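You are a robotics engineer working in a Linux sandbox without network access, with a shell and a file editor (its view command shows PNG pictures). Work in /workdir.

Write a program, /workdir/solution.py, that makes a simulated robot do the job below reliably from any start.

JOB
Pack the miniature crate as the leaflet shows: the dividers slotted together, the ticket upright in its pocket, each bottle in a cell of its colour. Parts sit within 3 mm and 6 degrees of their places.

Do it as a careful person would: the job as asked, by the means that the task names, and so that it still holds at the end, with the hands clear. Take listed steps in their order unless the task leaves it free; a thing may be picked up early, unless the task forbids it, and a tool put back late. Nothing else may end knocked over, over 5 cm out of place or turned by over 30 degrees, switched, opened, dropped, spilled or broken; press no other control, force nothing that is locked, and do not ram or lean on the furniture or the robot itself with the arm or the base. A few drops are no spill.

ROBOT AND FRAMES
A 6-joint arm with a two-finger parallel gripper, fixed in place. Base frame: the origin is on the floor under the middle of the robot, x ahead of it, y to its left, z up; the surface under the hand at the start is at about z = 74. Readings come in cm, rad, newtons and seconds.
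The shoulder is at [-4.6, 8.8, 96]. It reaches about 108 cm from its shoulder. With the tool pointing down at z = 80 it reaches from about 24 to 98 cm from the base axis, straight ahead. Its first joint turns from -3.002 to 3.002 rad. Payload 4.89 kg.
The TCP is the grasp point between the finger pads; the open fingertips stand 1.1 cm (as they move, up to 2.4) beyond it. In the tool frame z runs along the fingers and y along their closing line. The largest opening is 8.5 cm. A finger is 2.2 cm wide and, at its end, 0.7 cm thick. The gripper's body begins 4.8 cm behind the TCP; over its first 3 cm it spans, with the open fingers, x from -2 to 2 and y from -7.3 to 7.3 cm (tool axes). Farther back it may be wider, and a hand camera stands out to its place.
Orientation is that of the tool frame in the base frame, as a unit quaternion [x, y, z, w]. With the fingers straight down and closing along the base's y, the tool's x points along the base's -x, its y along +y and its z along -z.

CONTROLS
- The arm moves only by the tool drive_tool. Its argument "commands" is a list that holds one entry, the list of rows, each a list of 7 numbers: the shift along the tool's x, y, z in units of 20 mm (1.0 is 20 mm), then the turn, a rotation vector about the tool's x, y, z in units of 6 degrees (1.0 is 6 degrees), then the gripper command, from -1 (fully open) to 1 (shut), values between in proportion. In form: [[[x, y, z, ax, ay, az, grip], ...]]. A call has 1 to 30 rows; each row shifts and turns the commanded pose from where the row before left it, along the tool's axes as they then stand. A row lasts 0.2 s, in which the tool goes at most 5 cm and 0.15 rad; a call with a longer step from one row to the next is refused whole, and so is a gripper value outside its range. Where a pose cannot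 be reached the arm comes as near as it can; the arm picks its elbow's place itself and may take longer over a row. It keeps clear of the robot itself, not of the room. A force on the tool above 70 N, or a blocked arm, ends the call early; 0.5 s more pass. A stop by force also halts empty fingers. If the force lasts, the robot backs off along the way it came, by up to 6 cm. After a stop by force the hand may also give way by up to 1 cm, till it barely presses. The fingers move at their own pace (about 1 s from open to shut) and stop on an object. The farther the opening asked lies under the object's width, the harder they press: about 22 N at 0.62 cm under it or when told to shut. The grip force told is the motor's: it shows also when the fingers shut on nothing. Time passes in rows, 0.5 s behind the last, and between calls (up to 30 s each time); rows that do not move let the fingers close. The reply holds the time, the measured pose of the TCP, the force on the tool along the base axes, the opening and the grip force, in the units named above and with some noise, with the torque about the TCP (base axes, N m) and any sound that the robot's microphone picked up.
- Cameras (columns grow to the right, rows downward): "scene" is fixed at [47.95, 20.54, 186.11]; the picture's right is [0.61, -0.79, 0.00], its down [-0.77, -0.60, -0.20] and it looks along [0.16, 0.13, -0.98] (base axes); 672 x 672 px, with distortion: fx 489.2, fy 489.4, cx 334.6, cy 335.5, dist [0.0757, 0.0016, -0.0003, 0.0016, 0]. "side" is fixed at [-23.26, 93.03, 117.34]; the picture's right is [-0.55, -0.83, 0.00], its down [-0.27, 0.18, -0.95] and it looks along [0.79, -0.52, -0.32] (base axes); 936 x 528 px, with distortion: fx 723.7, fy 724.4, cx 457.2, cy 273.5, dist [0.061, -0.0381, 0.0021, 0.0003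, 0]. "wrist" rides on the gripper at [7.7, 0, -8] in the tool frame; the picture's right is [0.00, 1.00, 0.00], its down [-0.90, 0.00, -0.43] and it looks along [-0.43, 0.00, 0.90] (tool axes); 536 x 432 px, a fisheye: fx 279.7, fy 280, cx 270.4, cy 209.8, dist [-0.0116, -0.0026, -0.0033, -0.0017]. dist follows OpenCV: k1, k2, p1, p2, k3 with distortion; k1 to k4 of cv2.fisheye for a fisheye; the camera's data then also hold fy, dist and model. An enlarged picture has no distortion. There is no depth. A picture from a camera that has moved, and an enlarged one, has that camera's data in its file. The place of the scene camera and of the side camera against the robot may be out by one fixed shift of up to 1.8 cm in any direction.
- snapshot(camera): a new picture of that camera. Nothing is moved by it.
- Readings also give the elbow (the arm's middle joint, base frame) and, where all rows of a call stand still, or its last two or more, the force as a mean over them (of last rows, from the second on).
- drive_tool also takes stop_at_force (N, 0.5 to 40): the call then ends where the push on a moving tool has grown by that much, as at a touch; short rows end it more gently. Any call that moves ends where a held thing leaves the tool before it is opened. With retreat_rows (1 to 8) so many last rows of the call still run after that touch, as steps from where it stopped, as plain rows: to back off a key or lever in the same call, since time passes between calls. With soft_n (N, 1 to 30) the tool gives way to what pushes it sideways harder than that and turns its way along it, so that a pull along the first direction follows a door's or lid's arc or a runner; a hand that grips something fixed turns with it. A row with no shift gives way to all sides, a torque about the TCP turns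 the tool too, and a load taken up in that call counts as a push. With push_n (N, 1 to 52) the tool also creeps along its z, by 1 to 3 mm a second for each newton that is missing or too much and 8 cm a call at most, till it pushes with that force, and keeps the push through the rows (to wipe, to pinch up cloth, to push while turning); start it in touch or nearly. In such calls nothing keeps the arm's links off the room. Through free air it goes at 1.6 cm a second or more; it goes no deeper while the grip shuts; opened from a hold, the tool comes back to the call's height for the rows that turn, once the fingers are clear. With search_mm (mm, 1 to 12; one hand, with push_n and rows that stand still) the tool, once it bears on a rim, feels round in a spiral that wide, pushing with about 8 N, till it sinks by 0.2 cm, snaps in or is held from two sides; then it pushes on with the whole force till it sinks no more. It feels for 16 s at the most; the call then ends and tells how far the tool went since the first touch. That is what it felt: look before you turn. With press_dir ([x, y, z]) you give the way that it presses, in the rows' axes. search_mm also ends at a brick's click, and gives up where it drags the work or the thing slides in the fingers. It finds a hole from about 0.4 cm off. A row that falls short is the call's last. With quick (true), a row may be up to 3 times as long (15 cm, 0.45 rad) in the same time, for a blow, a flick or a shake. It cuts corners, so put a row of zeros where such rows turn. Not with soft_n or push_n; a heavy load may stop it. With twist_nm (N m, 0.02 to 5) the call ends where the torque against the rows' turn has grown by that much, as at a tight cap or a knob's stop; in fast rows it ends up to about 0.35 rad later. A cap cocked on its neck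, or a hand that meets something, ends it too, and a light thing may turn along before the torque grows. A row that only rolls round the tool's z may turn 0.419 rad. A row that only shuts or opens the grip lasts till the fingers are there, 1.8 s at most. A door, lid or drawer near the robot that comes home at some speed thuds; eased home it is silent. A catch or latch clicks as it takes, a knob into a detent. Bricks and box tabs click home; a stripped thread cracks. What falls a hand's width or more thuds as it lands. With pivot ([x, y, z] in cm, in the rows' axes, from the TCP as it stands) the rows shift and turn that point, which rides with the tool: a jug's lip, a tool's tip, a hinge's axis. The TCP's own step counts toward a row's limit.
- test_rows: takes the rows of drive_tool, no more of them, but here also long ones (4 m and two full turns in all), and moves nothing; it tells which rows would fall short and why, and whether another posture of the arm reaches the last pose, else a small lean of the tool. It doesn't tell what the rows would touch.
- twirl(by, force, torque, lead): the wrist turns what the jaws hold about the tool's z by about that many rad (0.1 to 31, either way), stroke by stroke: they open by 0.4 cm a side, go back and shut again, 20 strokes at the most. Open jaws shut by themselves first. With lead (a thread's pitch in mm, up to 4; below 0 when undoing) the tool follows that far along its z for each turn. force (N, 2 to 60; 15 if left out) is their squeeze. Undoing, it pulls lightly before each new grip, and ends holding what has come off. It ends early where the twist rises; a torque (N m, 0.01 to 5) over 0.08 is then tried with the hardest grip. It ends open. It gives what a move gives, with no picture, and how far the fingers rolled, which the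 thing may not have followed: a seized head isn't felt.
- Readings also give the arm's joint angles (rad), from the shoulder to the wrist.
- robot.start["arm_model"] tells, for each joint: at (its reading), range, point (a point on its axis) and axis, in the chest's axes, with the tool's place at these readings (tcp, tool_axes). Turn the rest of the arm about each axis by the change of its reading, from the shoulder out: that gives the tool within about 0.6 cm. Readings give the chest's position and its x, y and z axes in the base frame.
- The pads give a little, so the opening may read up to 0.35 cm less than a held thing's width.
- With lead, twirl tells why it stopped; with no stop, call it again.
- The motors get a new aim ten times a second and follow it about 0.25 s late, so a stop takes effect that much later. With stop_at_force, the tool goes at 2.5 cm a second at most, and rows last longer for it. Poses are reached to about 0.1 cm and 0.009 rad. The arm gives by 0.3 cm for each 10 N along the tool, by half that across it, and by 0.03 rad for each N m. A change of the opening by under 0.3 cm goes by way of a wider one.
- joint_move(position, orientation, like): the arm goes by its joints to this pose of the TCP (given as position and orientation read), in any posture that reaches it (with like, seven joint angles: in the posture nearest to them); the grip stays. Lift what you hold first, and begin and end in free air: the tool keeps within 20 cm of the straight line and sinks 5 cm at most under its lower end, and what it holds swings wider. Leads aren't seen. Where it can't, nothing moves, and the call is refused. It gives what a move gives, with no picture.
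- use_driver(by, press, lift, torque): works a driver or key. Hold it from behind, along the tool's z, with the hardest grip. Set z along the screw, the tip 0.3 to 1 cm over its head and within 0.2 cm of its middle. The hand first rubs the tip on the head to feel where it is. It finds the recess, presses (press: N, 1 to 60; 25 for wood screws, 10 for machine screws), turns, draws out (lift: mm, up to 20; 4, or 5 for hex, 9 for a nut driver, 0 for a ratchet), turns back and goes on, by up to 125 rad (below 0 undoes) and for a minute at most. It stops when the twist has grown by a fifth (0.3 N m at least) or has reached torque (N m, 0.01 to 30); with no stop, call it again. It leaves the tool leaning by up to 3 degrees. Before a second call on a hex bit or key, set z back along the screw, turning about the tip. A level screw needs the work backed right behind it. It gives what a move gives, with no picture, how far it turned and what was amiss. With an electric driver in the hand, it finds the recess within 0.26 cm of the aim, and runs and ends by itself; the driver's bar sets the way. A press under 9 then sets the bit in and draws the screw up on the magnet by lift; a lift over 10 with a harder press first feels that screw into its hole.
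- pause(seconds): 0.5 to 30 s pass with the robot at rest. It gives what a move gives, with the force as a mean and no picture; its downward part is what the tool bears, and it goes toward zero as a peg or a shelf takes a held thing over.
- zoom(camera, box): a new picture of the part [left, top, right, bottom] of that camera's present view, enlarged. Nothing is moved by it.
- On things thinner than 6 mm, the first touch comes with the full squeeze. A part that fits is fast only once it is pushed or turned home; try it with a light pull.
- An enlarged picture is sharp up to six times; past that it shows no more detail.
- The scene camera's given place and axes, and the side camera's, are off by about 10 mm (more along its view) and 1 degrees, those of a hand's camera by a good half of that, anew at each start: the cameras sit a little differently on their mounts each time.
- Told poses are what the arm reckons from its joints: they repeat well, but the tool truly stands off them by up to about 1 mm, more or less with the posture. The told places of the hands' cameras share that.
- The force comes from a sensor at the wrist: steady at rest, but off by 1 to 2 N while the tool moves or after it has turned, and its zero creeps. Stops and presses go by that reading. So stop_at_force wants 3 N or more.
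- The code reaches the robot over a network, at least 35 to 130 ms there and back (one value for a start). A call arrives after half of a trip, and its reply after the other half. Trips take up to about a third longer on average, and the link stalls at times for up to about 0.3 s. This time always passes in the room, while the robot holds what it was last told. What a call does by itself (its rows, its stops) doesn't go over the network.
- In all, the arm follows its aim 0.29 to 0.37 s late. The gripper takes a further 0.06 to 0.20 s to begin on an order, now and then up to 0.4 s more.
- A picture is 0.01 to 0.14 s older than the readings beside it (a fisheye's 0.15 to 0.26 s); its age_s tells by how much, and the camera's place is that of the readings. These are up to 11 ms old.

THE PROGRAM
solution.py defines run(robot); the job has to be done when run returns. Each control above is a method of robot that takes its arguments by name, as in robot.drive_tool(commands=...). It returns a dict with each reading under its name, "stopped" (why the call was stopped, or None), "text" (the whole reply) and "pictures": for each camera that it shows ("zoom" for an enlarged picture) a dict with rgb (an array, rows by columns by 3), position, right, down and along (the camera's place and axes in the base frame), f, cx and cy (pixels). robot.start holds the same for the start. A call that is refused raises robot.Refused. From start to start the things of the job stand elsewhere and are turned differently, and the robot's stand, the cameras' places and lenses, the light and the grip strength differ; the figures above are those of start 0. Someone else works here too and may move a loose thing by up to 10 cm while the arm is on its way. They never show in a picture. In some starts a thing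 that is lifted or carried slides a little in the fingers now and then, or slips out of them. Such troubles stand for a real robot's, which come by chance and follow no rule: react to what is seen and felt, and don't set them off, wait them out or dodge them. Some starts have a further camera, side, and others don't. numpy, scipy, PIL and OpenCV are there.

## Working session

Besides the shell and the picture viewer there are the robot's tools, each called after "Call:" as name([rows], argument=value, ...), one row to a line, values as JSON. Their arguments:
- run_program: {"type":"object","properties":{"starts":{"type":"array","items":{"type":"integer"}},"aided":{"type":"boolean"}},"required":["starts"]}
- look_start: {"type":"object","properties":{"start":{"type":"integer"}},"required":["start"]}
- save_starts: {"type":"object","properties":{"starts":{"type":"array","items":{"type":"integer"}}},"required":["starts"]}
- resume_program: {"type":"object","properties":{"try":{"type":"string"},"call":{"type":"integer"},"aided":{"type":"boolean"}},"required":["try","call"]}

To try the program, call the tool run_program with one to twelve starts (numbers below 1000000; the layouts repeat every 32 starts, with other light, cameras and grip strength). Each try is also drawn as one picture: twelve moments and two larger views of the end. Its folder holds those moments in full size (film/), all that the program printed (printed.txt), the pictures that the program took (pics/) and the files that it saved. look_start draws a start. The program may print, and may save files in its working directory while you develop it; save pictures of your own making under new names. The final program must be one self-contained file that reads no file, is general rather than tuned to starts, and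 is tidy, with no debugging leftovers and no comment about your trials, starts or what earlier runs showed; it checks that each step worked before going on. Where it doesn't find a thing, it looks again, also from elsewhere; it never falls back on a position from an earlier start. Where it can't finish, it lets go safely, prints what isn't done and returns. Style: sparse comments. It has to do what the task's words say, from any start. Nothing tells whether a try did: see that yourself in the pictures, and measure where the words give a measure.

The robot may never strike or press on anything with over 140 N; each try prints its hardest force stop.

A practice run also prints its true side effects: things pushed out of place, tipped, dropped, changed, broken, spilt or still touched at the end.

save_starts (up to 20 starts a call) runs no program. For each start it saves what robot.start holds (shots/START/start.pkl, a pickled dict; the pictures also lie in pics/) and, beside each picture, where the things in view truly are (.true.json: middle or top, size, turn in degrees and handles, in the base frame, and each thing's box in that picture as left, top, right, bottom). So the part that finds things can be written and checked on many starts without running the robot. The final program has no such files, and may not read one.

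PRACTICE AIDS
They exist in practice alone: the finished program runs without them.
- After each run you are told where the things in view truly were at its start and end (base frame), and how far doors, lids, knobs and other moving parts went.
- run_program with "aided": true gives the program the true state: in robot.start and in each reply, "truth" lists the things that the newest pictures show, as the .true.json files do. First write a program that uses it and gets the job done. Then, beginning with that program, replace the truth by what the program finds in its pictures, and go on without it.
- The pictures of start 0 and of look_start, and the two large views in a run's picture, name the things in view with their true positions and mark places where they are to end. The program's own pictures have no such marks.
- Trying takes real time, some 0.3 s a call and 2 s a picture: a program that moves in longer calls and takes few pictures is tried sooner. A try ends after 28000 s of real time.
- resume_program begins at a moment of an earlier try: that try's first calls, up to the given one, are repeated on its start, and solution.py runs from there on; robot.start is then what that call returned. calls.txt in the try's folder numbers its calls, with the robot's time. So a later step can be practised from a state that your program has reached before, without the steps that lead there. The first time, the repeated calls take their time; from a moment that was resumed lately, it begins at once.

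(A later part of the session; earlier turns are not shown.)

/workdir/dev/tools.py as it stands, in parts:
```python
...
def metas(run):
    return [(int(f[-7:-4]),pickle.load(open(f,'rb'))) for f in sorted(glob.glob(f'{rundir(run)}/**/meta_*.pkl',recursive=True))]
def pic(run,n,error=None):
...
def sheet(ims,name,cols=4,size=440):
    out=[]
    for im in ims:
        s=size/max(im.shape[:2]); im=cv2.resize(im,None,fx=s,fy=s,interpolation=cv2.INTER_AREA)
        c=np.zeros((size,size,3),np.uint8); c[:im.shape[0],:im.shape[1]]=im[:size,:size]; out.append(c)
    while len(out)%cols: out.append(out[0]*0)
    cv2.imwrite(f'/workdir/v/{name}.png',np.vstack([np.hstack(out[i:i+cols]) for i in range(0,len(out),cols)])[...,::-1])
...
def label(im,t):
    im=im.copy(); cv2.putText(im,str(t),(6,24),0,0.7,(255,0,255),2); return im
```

```bash
cd /workdir/dev; ls; python ev.py 12 | cut -c1-150; for s in 5 6; do grep -B4 "MISHAP" /workdir/runs/012_start$s/log.txt | cut -c1-250; done
```

```text
build.py
col.py
e1.py
ev.py
lib0.py
meas.py
meas2.py
mk.py
old
p1_base.py
p2_shapes.py
p3_vision.py
p4_bench.py
p5_job.py
t1.py
t2.py
t3.py
t4.py
t5.py
t6.py
t7.py
tools.py
tr.py
x0.npy
== /workdir/runs/012_start3
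121  slide long divider [0.14, 0.07, 2.32] -> [0.12, 0.09, 2.72] tilt 0 t 95.5 103.0
152  gap 0.35 catches 0
365  slide batch ticket [1.65, -0.01, 3.63] -> [1.59, -0.16, 15.51] tilt 3 t 309.2 313.0
366 MISHAP it slipped out of the fingers call 196 t 313.0
446  slide round red miniature [-2.61, -10.22, 4.77] -> [4.03, 0.99, 17.57] tilt 0 t 387.1 390.6
447  slide round red miniature [4.03, 0.99, 17.57] -> [4.02, 1.02, 13.15] tilt 0 t 390.6 392.8
448  slide round red miniature [4.02, 1.02, 13.15] -> [4.03, 0.97, 9.83] tilt 0 t 392.8 396.3
449  slide round red miniature [4.03, 0.97, 9.83] -> [3.99, 0.97, 5.19] tilt 0 t 396.3 399.2
646  slide round blue miniature [-11.94, -39.46, 4.73] -> [-8.6, -38.15, 17.73] tilt 0 t 645.6 648.1
647 MISHAP it slipped out of the fingers call 373 t 648.1
657  slide round blue miniature [-11.64, -38.64, 5.2] -> [2.86, 3.05, 17.88] tilt 0 t 654.9 660.3
658  slide round blue miniature [2.86, 3.05, 17.88] -> [2.98, 2.9, 13.34] tilt 0 t 660.3 662.6
659  slide round blue miniature [2.98, 2.9, 13.34] -> [3.0, 2.92, 9.85] tilt 0 t 662.6 666.2
660  slide round blue miniature [3.0, 2.92, 9.85] -> [3.02, -2.84, 5.3] tilt 0 t 666.2 669.3
  end t 676.4
== /workdir/runs/012_start5
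166  slide short divider [0.14, -0.11, 2.36] -> [-1.34, 5.1, 14.51] tilt 0 t 140.3 144.6
167 MISHAP it slipped out of the fingers call 91 t 144.6
  end t 160.5
== /workdir/runs/012_start6
298  slide batch ticket [0.13, -0.09, 2.39] -> [4.48, -3.53, 14.27] tilt 0 t 255.8 260.2
299 MISHAP it slipped out of the fingers call 161 t 260.2
  end t 270.9
fingers 0 -> 0.27 32.0 F [ 0.2  0.5 -0.  -4.   5.   1. ] t 140.3   HELD short divider [ 0.14 -0.11  2.36] tilt 0 z [74.6, 80.6]
move [26.29 69.61 81.97] miss [ 0.02  0.02 -0.03] [0.001 0.002 0.002] F [ 0.4  0.3 -0.1 -6.   6.  -1. ] w 0.27 32.0 t 142.0    HELD short divider [ 0.15 -0.11  2.34] tilt 0 z [76.6, 82.6]
route 0 3.0
move [54.89 59.44 92.17] miss [-26.51   9.38  -0.03] [ 0.006 -0.002 -1.438] F [ 0.7 -0.1 -0.7  2.   7.  -2. ] w 0.0 27.6 t 144.6 stopped in row 10: the held thing left the tool; the commanded pose is   HELD short divider [-1.34  5.1  14.51] tilt 0 z 
MISHAP it slipped out of the fingers call 91
fingers 0 -> 0.29 31.8 F [ 0.4  0.3 -0.1  7.  -7.   2. ] t 255.8   HELD short divider [ 0.13 -0.09  2.39] tilt 0 z [74.6, 80.6]
move [32.93 69.3  81.97] miss [-0.03 -0.02  0.03] [ 0.001 -0.002  0.001] F [-0.1 -0.2 -0.7  0.  -3.  -2. ] w 0.29 31.6 t 257.5    HELD short divider [ 0.1  -0.02  2.4 ] tilt 0 z [76.6, 82.6]
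route 0 3.0
move [52.17 62.18 92.17] miss [-15.99   5.89   0.02] [ 0.002 -0.004  1.045] F [ 0.3  0.1 -0.4 -4.   3.   2. ] w 0.0 27.6 t 260.2 stopped in row 11: the held thing left the tool; the commanded pose is   HELD batch ticket [ 4.48 -3.53 14.27] tilt 0 z [
MISHAP it slipped out of the fingers call 161
```

```bash
cd /workdir/dev; cat > t6.py <<'E'
from tools import *
ims=[]
for run in ((12,5),(12,6)):
    M=metas(run)
    for n,m in M[-4:]:
        ims.append(label(pic(run,n).rgb,(run,n,m['tag'])))
    T=M[-1][1]['truth']; T=T.get('things') if isinstance(T,dict) else T
    print([t for t in T if t['tilt']>5])
sheet(ims,'a',4,460)
E
python t6.py
```

```text
[{'name': 'short divider', 'centre': [29.3, 71.8, 76.3], 'size': [12.7, 0.3, 6.0], 'yaw': -47.0, 'tilt': 90, 'foot_top_z': [76.2, 76.5]}]
[{'name': 'short divider', 'centre': [34.2, 72.1, 76.3], 'size': [12.7, 0.3, 6.0], 'yaw': -27.0, 'tilt': 90, 'foot_top_z': [76.2, 76.5]}]
```

View /workdir/v/a.png

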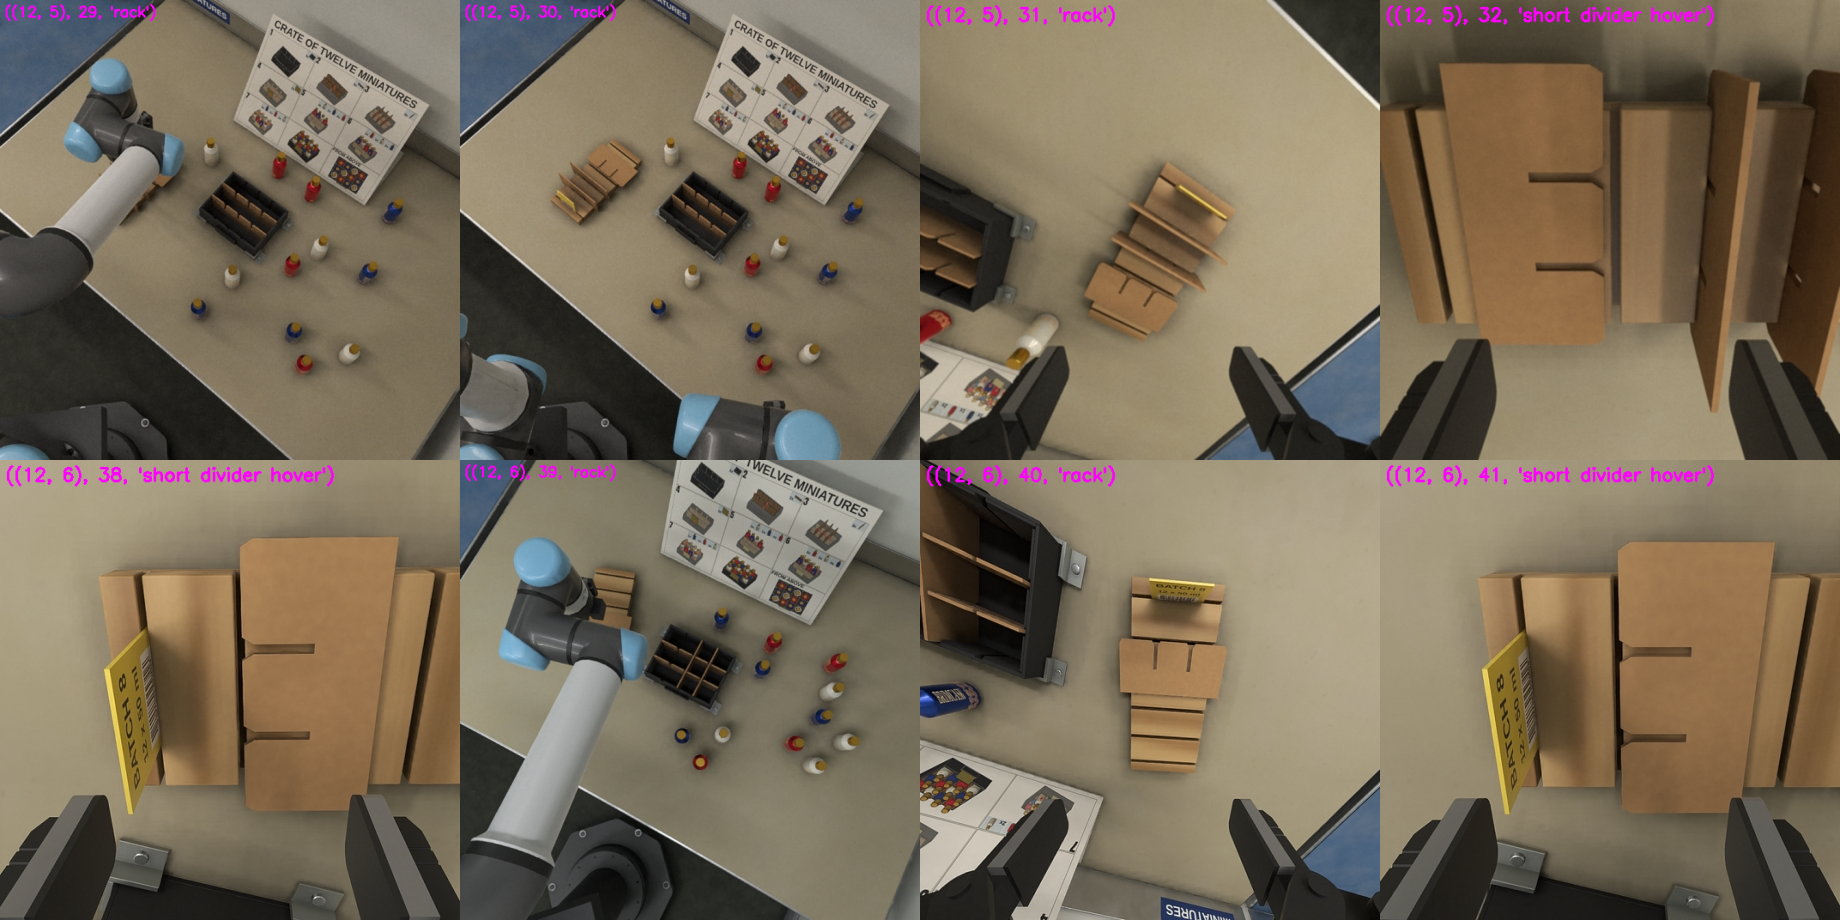

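```bash
cd /workdir/dev && wc -l *.py && cat p1_base.py p2_shapes.py
```

```text
   10 build.py
   31 col.py
   34 e1.py
   25 ev.py
   58 lib0.py
   42 meas.py
   50 meas2.py
    3 mk.py
  331 p1_base.py
   95 p2_shapes.py
  389 p3_vision.py
  237 p4_bench.py
  423 p5_job.py
    6 t1.py
   16 t2.py
   13 t3.py
   31 t4.py
   17 t5.py
    9 t6.py
   25 t7.py
   40 tools.py
   12 tr.py
 1897 total
"""Packs the miniature crate: dividers, ticket, then twelve bottles, as the leaflet shows.

Lengths are in cm, angles in rad. A tool pose is a position and a rotation matrix in the base frame.
"""
import copy
import itertools

import cv2
import numpy as np
from scipy.spatial.distance import cdist
from scipy.spatial.transform import Rotation

TABLE = 74.0
UP = np.array([0.0, 0.0, 1.0])
TOOL_DOWN = np.diag([-1.0, 1.0, -1.0])
FULL_OPEN = 8.5
HAND_HEIGHT, CARRY_HEIGHT = TABLE + 11.3, TABLE + 12.8
HAND_CAMERA = np.array([7.7, 0.0, -8.0])


class Trouble(Exception):
    """A step that cannot be finished."""


class Mishap(Exception):
    """An attempt that went wrong and is worth making again."""


class Slipped(Mishap):
    """The held thing has left the fingers."""


def rot(vector):
    return cv2.Rodrigues(np.asarray(vector, float))[0]


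def turn_of(matrix):
    return Rotation.from_matrix(matrix).as_rotvec()


def wrap(angle, period=2 * np.pi):
    return (angle + period / 2) % period - period / 2


def unit(v):
    v = np.asarray(v, float)
    return v / (np.linalg.norm(v, axis=-1, keepdims=True) + 1e-12)


def heading(angle):
    return np.array([np.cos(angle), np.sin(angle), 0.0])


def bearing(v):
    return float(np.arctan2(v[1], v[0]))


def at_height(p, z):
    return np.array([p[0], p[1], z], float)


def flat_distance(a, b):
    return float(np.hypot(a[0] - b[0], a[1] - b[1]))


def tool(yaw, lean=0.0):
    """Fingers down, the hand camera looking towards yaw; a positive lean points the fingers that way too."""
    return rot(yaw * UP) @ TOOL_DOWN @ rot([0.0, -lean, 0.0])


class Pose:
    def __init__(self, p, R=None):
        self.p = np.array(p, float)
        self.R = np.eye(3) if R is None else np.array(R, float)

    def __call__(self, points):
        return np.asarray(points, float) @ self.R.T + self.p

    def __mul__(self, other):
        return Pose(self(other.p), self.R @ other.R)

    def inverse(self):
        return Pose(-self.p @ self.R, self.R.T)

    def shifted(self, by):
        return Pose(self.p + by, self.R)

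    def at(self, z):
        return Pose(at_height(self.p, z), self.R)

    def nudged(self, x):
        return self * Pose(x[:3], rot(x[3:6]))

    @property
    def yaw(self):
        return bearing(self.R[:, 0])


def standing(x, y, z, yaw):
    return Pose([x, y, z], rot(yaw * UP))


class Kinematics:
    """Closed-form joint angles of the arm, elbow up, to tell what is in reach."""

    def __init__(self, start):
        model = start["arm_model"]
        point, axis = np.array(model["point"]), np.array(model["axis"])
        chest = np.array(start["chest position"])
        self.foot = chest + point[0]
        normal = unit(axis[1])
        planar = lambda v: np.linalg.norm(v - (v @ normal) * normal)
        self.upper, self.fore = planar(point[3] - point[1]), planar(point[4] - point[3])
        wrist = point[5] + axis[5] * ((point[6] - point[5]) @ axis[5])
        self.side = (wrist - point[0]) @ normal
        self.knuckle = planar(wrist - point[4])
        self.hand = np.linalg.norm(np.array(model["tcp"]) - wrist)
        self.roll_limit = min(abs(np.array(model["range"][6])))

    def wrist(self, pose):
        """The first joint, the wrist's centre as seen from that joint, and the axes of the two joints before it."""
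        wrist = pose.p - self.hand * pose.R[:, 2] - self.foot
        swing = bearing(wrist) - np.arcsin(min(1.0, self.side / max(np.hypot(*wrist[:2]), 1e-6)))
        normal = heading(swing + np.pi / 2)
        return swing, wrist, normal, unit(np.cross(normal, pose.R[:, 2]))

    def wrist_clearance(self, pose, obstacles):
        _, wrist, normal, link = self.wrist(pose)
        corner = wrist + self.knuckle * link
        balls = self.foot + np.r_[np.linspace(wrist - 2 * link, corner, 4), np.linspace(corner + 2 * normal, corner - 15 * normal, 5)]
        return min(cdist(balls, obstacles).min(initial=np.inf), balls[:, 2].min() - TABLE) - 5.0

    def solve(self, pose):
        """Returns the first joint, the wrist roll and the reach to spare."""
        swing, wrist, normal, link = self.wrist(pose)
        inner = wrist + self.knuckle * link - self.side * normal
        roll = np.arctan2(-link @ pose.R[:, 1], link @ pose.R[:, 0])
        span = np.linalg.norm(inner)
        return swing, roll, min(self.upper + self.fore - span, span - 25.0)

    def reaches(self, *poses, spare=1.0):
        for pose in poses:
            _, roll, left = self.solve(pose)
            if left < spare or abs(roll) > self.roll_limit - 0.08:
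                return False
        return True

    def eased(self, pose):
        """The pose itself, or tilted outwards about the TCP just enough to come within reach."""
        axis = np.cross(unit(at_height(pose.p - self.foot, 0)), UP)
        for angle in np.arange(0, 0.9, 0.04):
            tilted = Pose(pose.p, rot(angle * axis) @ pose.R)
            if self.solve(tilted)[2] >= 1.2:
                return tilted
        return pose

    def split(self, pose):
        """An orientation as a tilt and a yaw, the yaw unwrapped as the wrist has to turn."""
        axis = np.cross(-UP, pose.R[:, 2])
        tilt = unit(axis) * np.arctan2(np.linalg.norm(axis), -pose.R[2, 2])
        yaw = bearing(-(rot(-tilt) @ pose.R)[:, 0])
        swing, roll, _ = self.solve(pose)
        return np.r_[tilt[:2], swing - roll + wrap(yaw - swing + roll)]


class Arm:
    """Absolute moves on top of drive_tool's relative rows."""

    def __init__(self, robot):
        self.robot = robot
        self.kin = Kinematics(robot.start)
        self.opening = FULL_OPEN
        self.least_width = None
        self.note(robot.start)
        self.aim = self.pose

    def note(self, reply):
        self.reply = reply
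        self.pose = Pose(reply["position"], Rotation.from_quat(reply["orientation"]).as_matrix())
        self.width = reply["width"]
        self.wrench = np.r_[reply.get("mean force", reply["wrist_force"]), np.array(reply["wrist_torque"]) * 100]
        return reply["stopped"]

    def drive(self, rows, **options):
        grip = float(np.clip(1 - 2 * self.opening / FULL_OPEN, -1, 1))
        try:
            return self.note(self.robot.drive_tool(commands=[[[*map(float, row), grip] for row in rows]], **options))
        except self.robot.Refused as refusal:
            return f"the move was refused ({refusal})"

    def path(self, goals, step, last=None):
        """Poses along straight legs through the goals, easing in and out of each leg."""
        poses, last = [], last or self.aim
        for goal in goals:
            a, b = self.kin.split(last), self.kin.split(goal)
            length = max(np.linalg.norm(goal.p - last.p) / step, np.linalg.norm(b - a) / 0.135)
            ramp = [0.3, 0.7] if length > 2 and step > 0.6 else []
            body = length - 2 * sum(ramp)
            count = int(max(1, np.ceil(body)))
            shares = np.array(ramp + [body / count + 1e-9] * count + ramp[::-1])
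            for s in np.cumsum(shares) / shares.sum():
                c = a + s * (b - a)
                poses.append(Pose(last.p + s * (goal.p - last.p), rot([c[0], c[1], 0.0]) @ tool(c[2])))
            last = goal
        return poses

    def move(self, *goals, step=4.0, rest=0, touch=None, free=True):
        """Returns whether a touch of that many newtons ended the move."""
        poses = self.path(goals, step)
        poses += poses[-1:] * rest
        for part in np.array_split(np.arange(len(poses)), int(np.ceil(len(poses) / 30))):
            rows, begin = [], self.aim
            for i in part:
                delta = self.aim.inverse() * poses[i]
                rows.append(np.r_[delta.p / 2, turn_of(delta.R) / np.radians(6)].round(6))
                self.aim = poses[i]
            stopped = self.drive(rows, **({"stop_at_force": touch} if touch else {}))
            miss = self.aim.inverse() * self.pose
            dbg('move', np.round(self.aim.p, 2), 'miss', np.round(self.pose.p - self.aim.p, 2), np.round(turn_of(miss.R), 3), 'F', self.wrench.round(1), 'w', self.width, self.reply['finger_force'], 't', self.reply['clock'], (stopped or '')[:70], touch or '', extra(self.reply))
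            touched = bool(stopped) and "row's line" in stopped
            astray = np.linalg.norm(miss.p) > 1.5 or np.linalg.norm(turn_of(miss.R)) > 0.08
            if touched:
                way = unit(self.aim.p - begin.p)
                self.aim = self.aim.shifted(way * (way @ (self.pose.p - self.aim.p)))
            elif stopped or astray:
                self.aim = self.pose
            if self.least_width and (self.width < self.least_width or "left the tool" in (stopped or "")):
                self.least_width = None
                raise Slipped("it slipped out of the fingers")
            if touched:
                return True
            if stopped or astray:
                raise Mishap(stopped or "the arm fell short")
        if free and not touch:
            self.trust_reading()
        return False

    def trust_reading(self):
        """In free air the reading tells where the commanded pose has drifted to."""
        miss = self.aim.inverse() * self.pose
        self.aim = self.aim.nudged(np.r_[0.7 * miss.p, 0.5 * turn_of(miss.R)])

    def fingers(self, opening):
        self.opening, self.least_width = opening, None
        self.drive([np.zeros(6)])
        dbg('fingers', opening, '->', self.width, self.reply['finger_force'], 'F', self.wrench.round(1), 't', self.reply['clock'], self.reply['stopped'] or '', extra(self.reply))
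        return self.width


class View:
    """A picture with its camera."""

    def __init__(self, picture):
        self.rgb = picture["rgb"]
        axes = np.array([picture["right"], picture["down"], picture["along"]], float).T
        self.told = Pose(picture["position"], Rotation.from_matrix(axes).as_matrix())
        self.pose = self.told
        self.f = np.array([picture["f"], picture.get("fy", picture["f"])], float)
        self.c = np.array([picture["cx"], picture["cy"]], float)
        self.dist = np.array(picture.get("dist", np.zeros(5)), float)
        self.fisheye = picture.get("model") == "fisheye"

    def corrected(self, error):
        view = copy.copy(self)
        view.pose = self.told.nudged(error)
        return view

    def project(self, points):
        q = (np.asarray(points, float) - self.pose.p) @ self.pose.R
        k = self.dist
        if self.fisheye:
            r = np.hypot(q[..., 0], q[..., 1]) + 1e-9
            t = np.arctan2(r, q[..., 2])
            t2 = t * t
            xy = q[..., :2] * (t * (1 + t2 * (k[0] + t2 * (k[1] + t2 * (k[2] + t2 * k[3])))) / r)[..., None]
        else:
            xy = q[..., :2] / np.maximum(q[..., 2:], 1e-3)
            if k.any():
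                x, y = xy[..., 0], xy[..., 1]
                r2 = np.minimum(x * x + y * y, 1.5)
                gain = 1 + r2 * (k[0] + r2 * (k[1] + r2 * k[4]))
                xy = np.stack([x * gain + 2 * k[2] * x * y + k[3] * (r2 + 2 * x * x),
                               y * gain + k[2] * (r2 + 2 * y * y) + 2 * k[3] * x * y], -1)
        return xy * self.f + self.c

    def rays(self, pixels):
        pixels = np.asarray(pixels, float).reshape(-1, 1, 2)
        K = np.array([[self.f[0], 0, self.c[0]], [0, self.f[1], self.c[1]], [0, 0, 1]])
        if self.fisheye:
            xy = cv2.fisheye.undistortPoints(pixels, K, self.dist[:4])
        else:
            xy = cv2.undistortPoints(pixels, K, self.dist)
        return unit(np.c_[xy.reshape(-1, 2), np.ones(len(pixels))] @ self.pose.R.T)

    def on_plane(self, pixels, z):
        rays = self.rays(pixels)
        return self.pose.p + rays * ((z - self.pose.p[2]) / rays[:, 2])[:, None]

    def sees(self, points, border=2):
        pixels = self.project(points)
        size = np.array(self.rgb.shape[1::-1])
        inside = ((pixels >= border) & (pixels <= size - 1 - border)).all(-1)
        if self.fisheye:
            inside &= np.linalg.norm(pixels - self.c, axis=-1) < 0.52 * size[0]
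        return inside & ((np.asarray(points, float) - self.pose.p) @ self.pose.R[:, 2] > 0.5)


def sample(image, pixels):
    """Bilinear values of a float image at any array of pixels; NaN outside it."""
    flat = np.asarray(pixels, np.float32).reshape(-1, 2)
    grid = np.resize(flat, (len(flat) // 1024 + 1, 1024, 2))
    values = cv2.remap(image, grid, None, cv2.INTER_LINEAR, borderValue=(np.nan,) * 4)
    return values.reshape(-1, *image.shape[2:])[:len(flat)].reshape(np.shape(pixels)[:-1] + image.shape[2:])

#D
LOG = []
def dbg(*a):
    if not LOG: LOG.append(open('log.txt', 'w'))
    print(*a, file=LOG[0], flush=True)

def extra(reply):
    known = ('clock', 'position', 'orientation', 'wrist_', 'width', 'finger_force', 'joint', 'elbow', 'chest', 'mean force', 'stopped')
    out = ' | '.join(l for l in reply['text'].split('\n') if not l.startswith(known))
    things = reply.get('truth')
    things = things.get('things') if isinstance(things, dict) else things
    if things and reply['finger_force'] > 5:
        t = min(things, key=lambda t: np.linalg.norm(np.array(t['centre']) - reply['position']))
        R = Rotation.from_quat(reply['orientation']).as_matrix()
        out += ' HELD %s %s tilt %s z %s' % (t['name'], np.round((np.array(t['centre']) - reply['position']) @ R, 2), t['tilt'], t['foot_top_z'])
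    return out
#E


# Shapes. Convex pieces are given by their corners, obstacles by points on their skin.

def box(x, y, z):
    return np.array(list(itertools.product(x, y, z)), float)


def lathe(profile, sides=32):
    angle = np.arange(sides) * 2 * np.pi / sides
    return np.concatenate([np.c_[r * np.cos(angle), r * np.sin(angle), np.full(sides, z)] for z, r in profile])


def span(low, high, spacing=0.6):
    return np.linspace(low, high, int(np.ceil((high - low) / spacing)) + 1)


class Plate:
    """A divider or the ticket. Its origin is the middle of its top edge, with x along that edge."""

    def __init__(self, name, length, height, thickness, tint, chamfer):
        self.name, self.length, self.height, self.thickness, self.tint = name, length, height, thickness, tint
        a, b = length / 2, thickness / 2
        self.corners = np.r_[box((-a, a), (-b, b), (0, 2 * chamfer - height)),
                             box((chamfer - a, a - chamfer), (-b, b), (-height,))]
        self.skin = box(span(-a, a), (-b, b), span(-height, 0, 0.75))

    def upper(self, depth):
        """The piece of it that lies within this depth of the top edge."""
        return [(np.maximum(self.corners, [-np.inf, -np.inf, -depth]), self.tint)]


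LONG = Plate("long divider", 16.8, 6.0, 0.3, "wood", 0.3)
SHORT = Plate("short divider", 12.7, 6.0, 0.3, "wood", 0.3)
TICKET = Plate("ticket", 5.6, 6.6, 0.2, "ticket", 0.0)

# The crate's origin is on the table under its middle; its pocket is on the -y side.
CRATE_HALF = np.array([8.74, 6.69])
RIM, FLOOR, PITCH, WALL = 5.35, 0.4, 4.1, 0.7
GRID_TOP = FLOOR + LONG.height
CRATE = box((-CRATE_HALF[0], CRATE_HALF[0]), (-CRATE_HALF[1], CRATE_HALF[1]), (0, RIM))
POCKET_Y, POCKET_FLOOR, POCKET_TOP = -6.86, 1.4, 3.45
POCKET_LIP = box(span(-2.8, 2.8), (-7.15,), (POCKET_TOP,))
CRATE_SKIN = np.concatenate([np.r_[box(span(-x, x), (-y, y), (1.5, 3.5, RIM)), box((-x, x), span(-y, y), (1.5, 3.5, RIM))]
                             for x, y in (CRATE_HALF, CRATE_HALF - WALL)] + [POCKET_LIP])
CELLS = [np.array([(column - 1.5) * PITCH, (1 - row) * PITCH, FLOOR]) for row in range(3) for column in range(4)]

# The rack's slots run along its x; the first holds the ticket.
RACK_FLOOR, RACK_TOP = 0.6, 2.0
RACK = box((-4.7, 4.7), (-11.5, 11.5), (0, RACK_TOP))
RACK_SKIN = box(span(-4.7, 4.7), span(-11.5, 11.5), (RACK_TOP,))

# A bottle's origin is the middle of its foot.
BOTTLE_R, BOTTLE_H, CAP_R, CAP_FOOT = 1.75, 9.8, 0.97, 7.65
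BODY = lathe([(0, 1.55), (0.25, BOTTLE_R), (6.0, BOTTLE_R), (7.3, 0.85)])
CAP = lathe([(CAP_FOOT, CAP_R), (BOTTLE_H, CAP_R)])
BOTTLE_SKIN = lathe([(z, BOTTLE_R) for z in span(0, 6, 1)] + [(6.7, 1.3)] + [(z, CAP_R) for z in span(7.4, BOTTLE_H)], 16)
COLOURS = ("red", "blue", "white")

# The leaflet's origin is the middle of the discs in its view from above; it leans back towards +y.
LEAFLET_LEAN, DISC_PITCH, DISC_RISE = 0.52, 2.08, 4.8
LEAFLET_SKIN = box(span(-35, 8, 1.2), (0,), span(-DISC_RISE, 26, 1.2)) @ rot([-LEAFLET_LEAN, 0, 0]).T


def fingertip(opening):
    """How far the fingertips stand beyond the TCP."""
    return np.sqrt(32.66 - (opening / 2 - 0.6) ** 2) - 3.315


def hand_boxes(opening):
    """The half of the hand on the tool's +y side, as boxes: lowest and highest corner."""
    pad, tip = opening / 2, fingertip(opening)
    return np.array([[(-1.1, pad, tip - 0.8), (1.1, pad + 0.75, tip)],
                     [(-1.1, pad, tip - 3.9), (1.1, pad + 1.35, tip - 0.8)],
                     [(-1.9, pad, -4.8), (1.9, pad + 3.05, tip - 3.9)],
                     [(-2.0, -1, -9.5), (2.0, 6.4 + opening / 9, -4.8)],
                     [(-4.0, -1, -21), (4.0, 4.2, -7.5)],
                     [(3.0, -1, -12.5), (10.4, 1.6, -7.0)],
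                     [(-6.5, -1, -32), (6.5, 6.5, -21)]])


def hand_pieces(opening):
    return [box(*corners.T) * [1, side, 1] for corners in hand_boxes(opening) for side in (1, -1)]


def clearance(pose, opening, obstacles):
    """The hand's distance from the obstacles and the table, 3 at the most."""
    local = pose.inverse()(obstacles)
    local = local[(abs(local - [2, 0, -14]) < [12, 11, 20]).all(1)]
    local[:, 1] = abs(local[:, 1])
    boxes = hand_boxes(opening)
    gaps = np.maximum(boxes[:, None, 0] - local, local - boxes[:, None, 1]).max(2)
    upward = pose.R[2] * [1, -np.sign(pose.R[2, 1]), 1]
    lowest = pose.p[2] + (boxes * upward).min(1).sum(1).min()
    return min(gaps.min(initial=3.0), lowest - TABLE)
```

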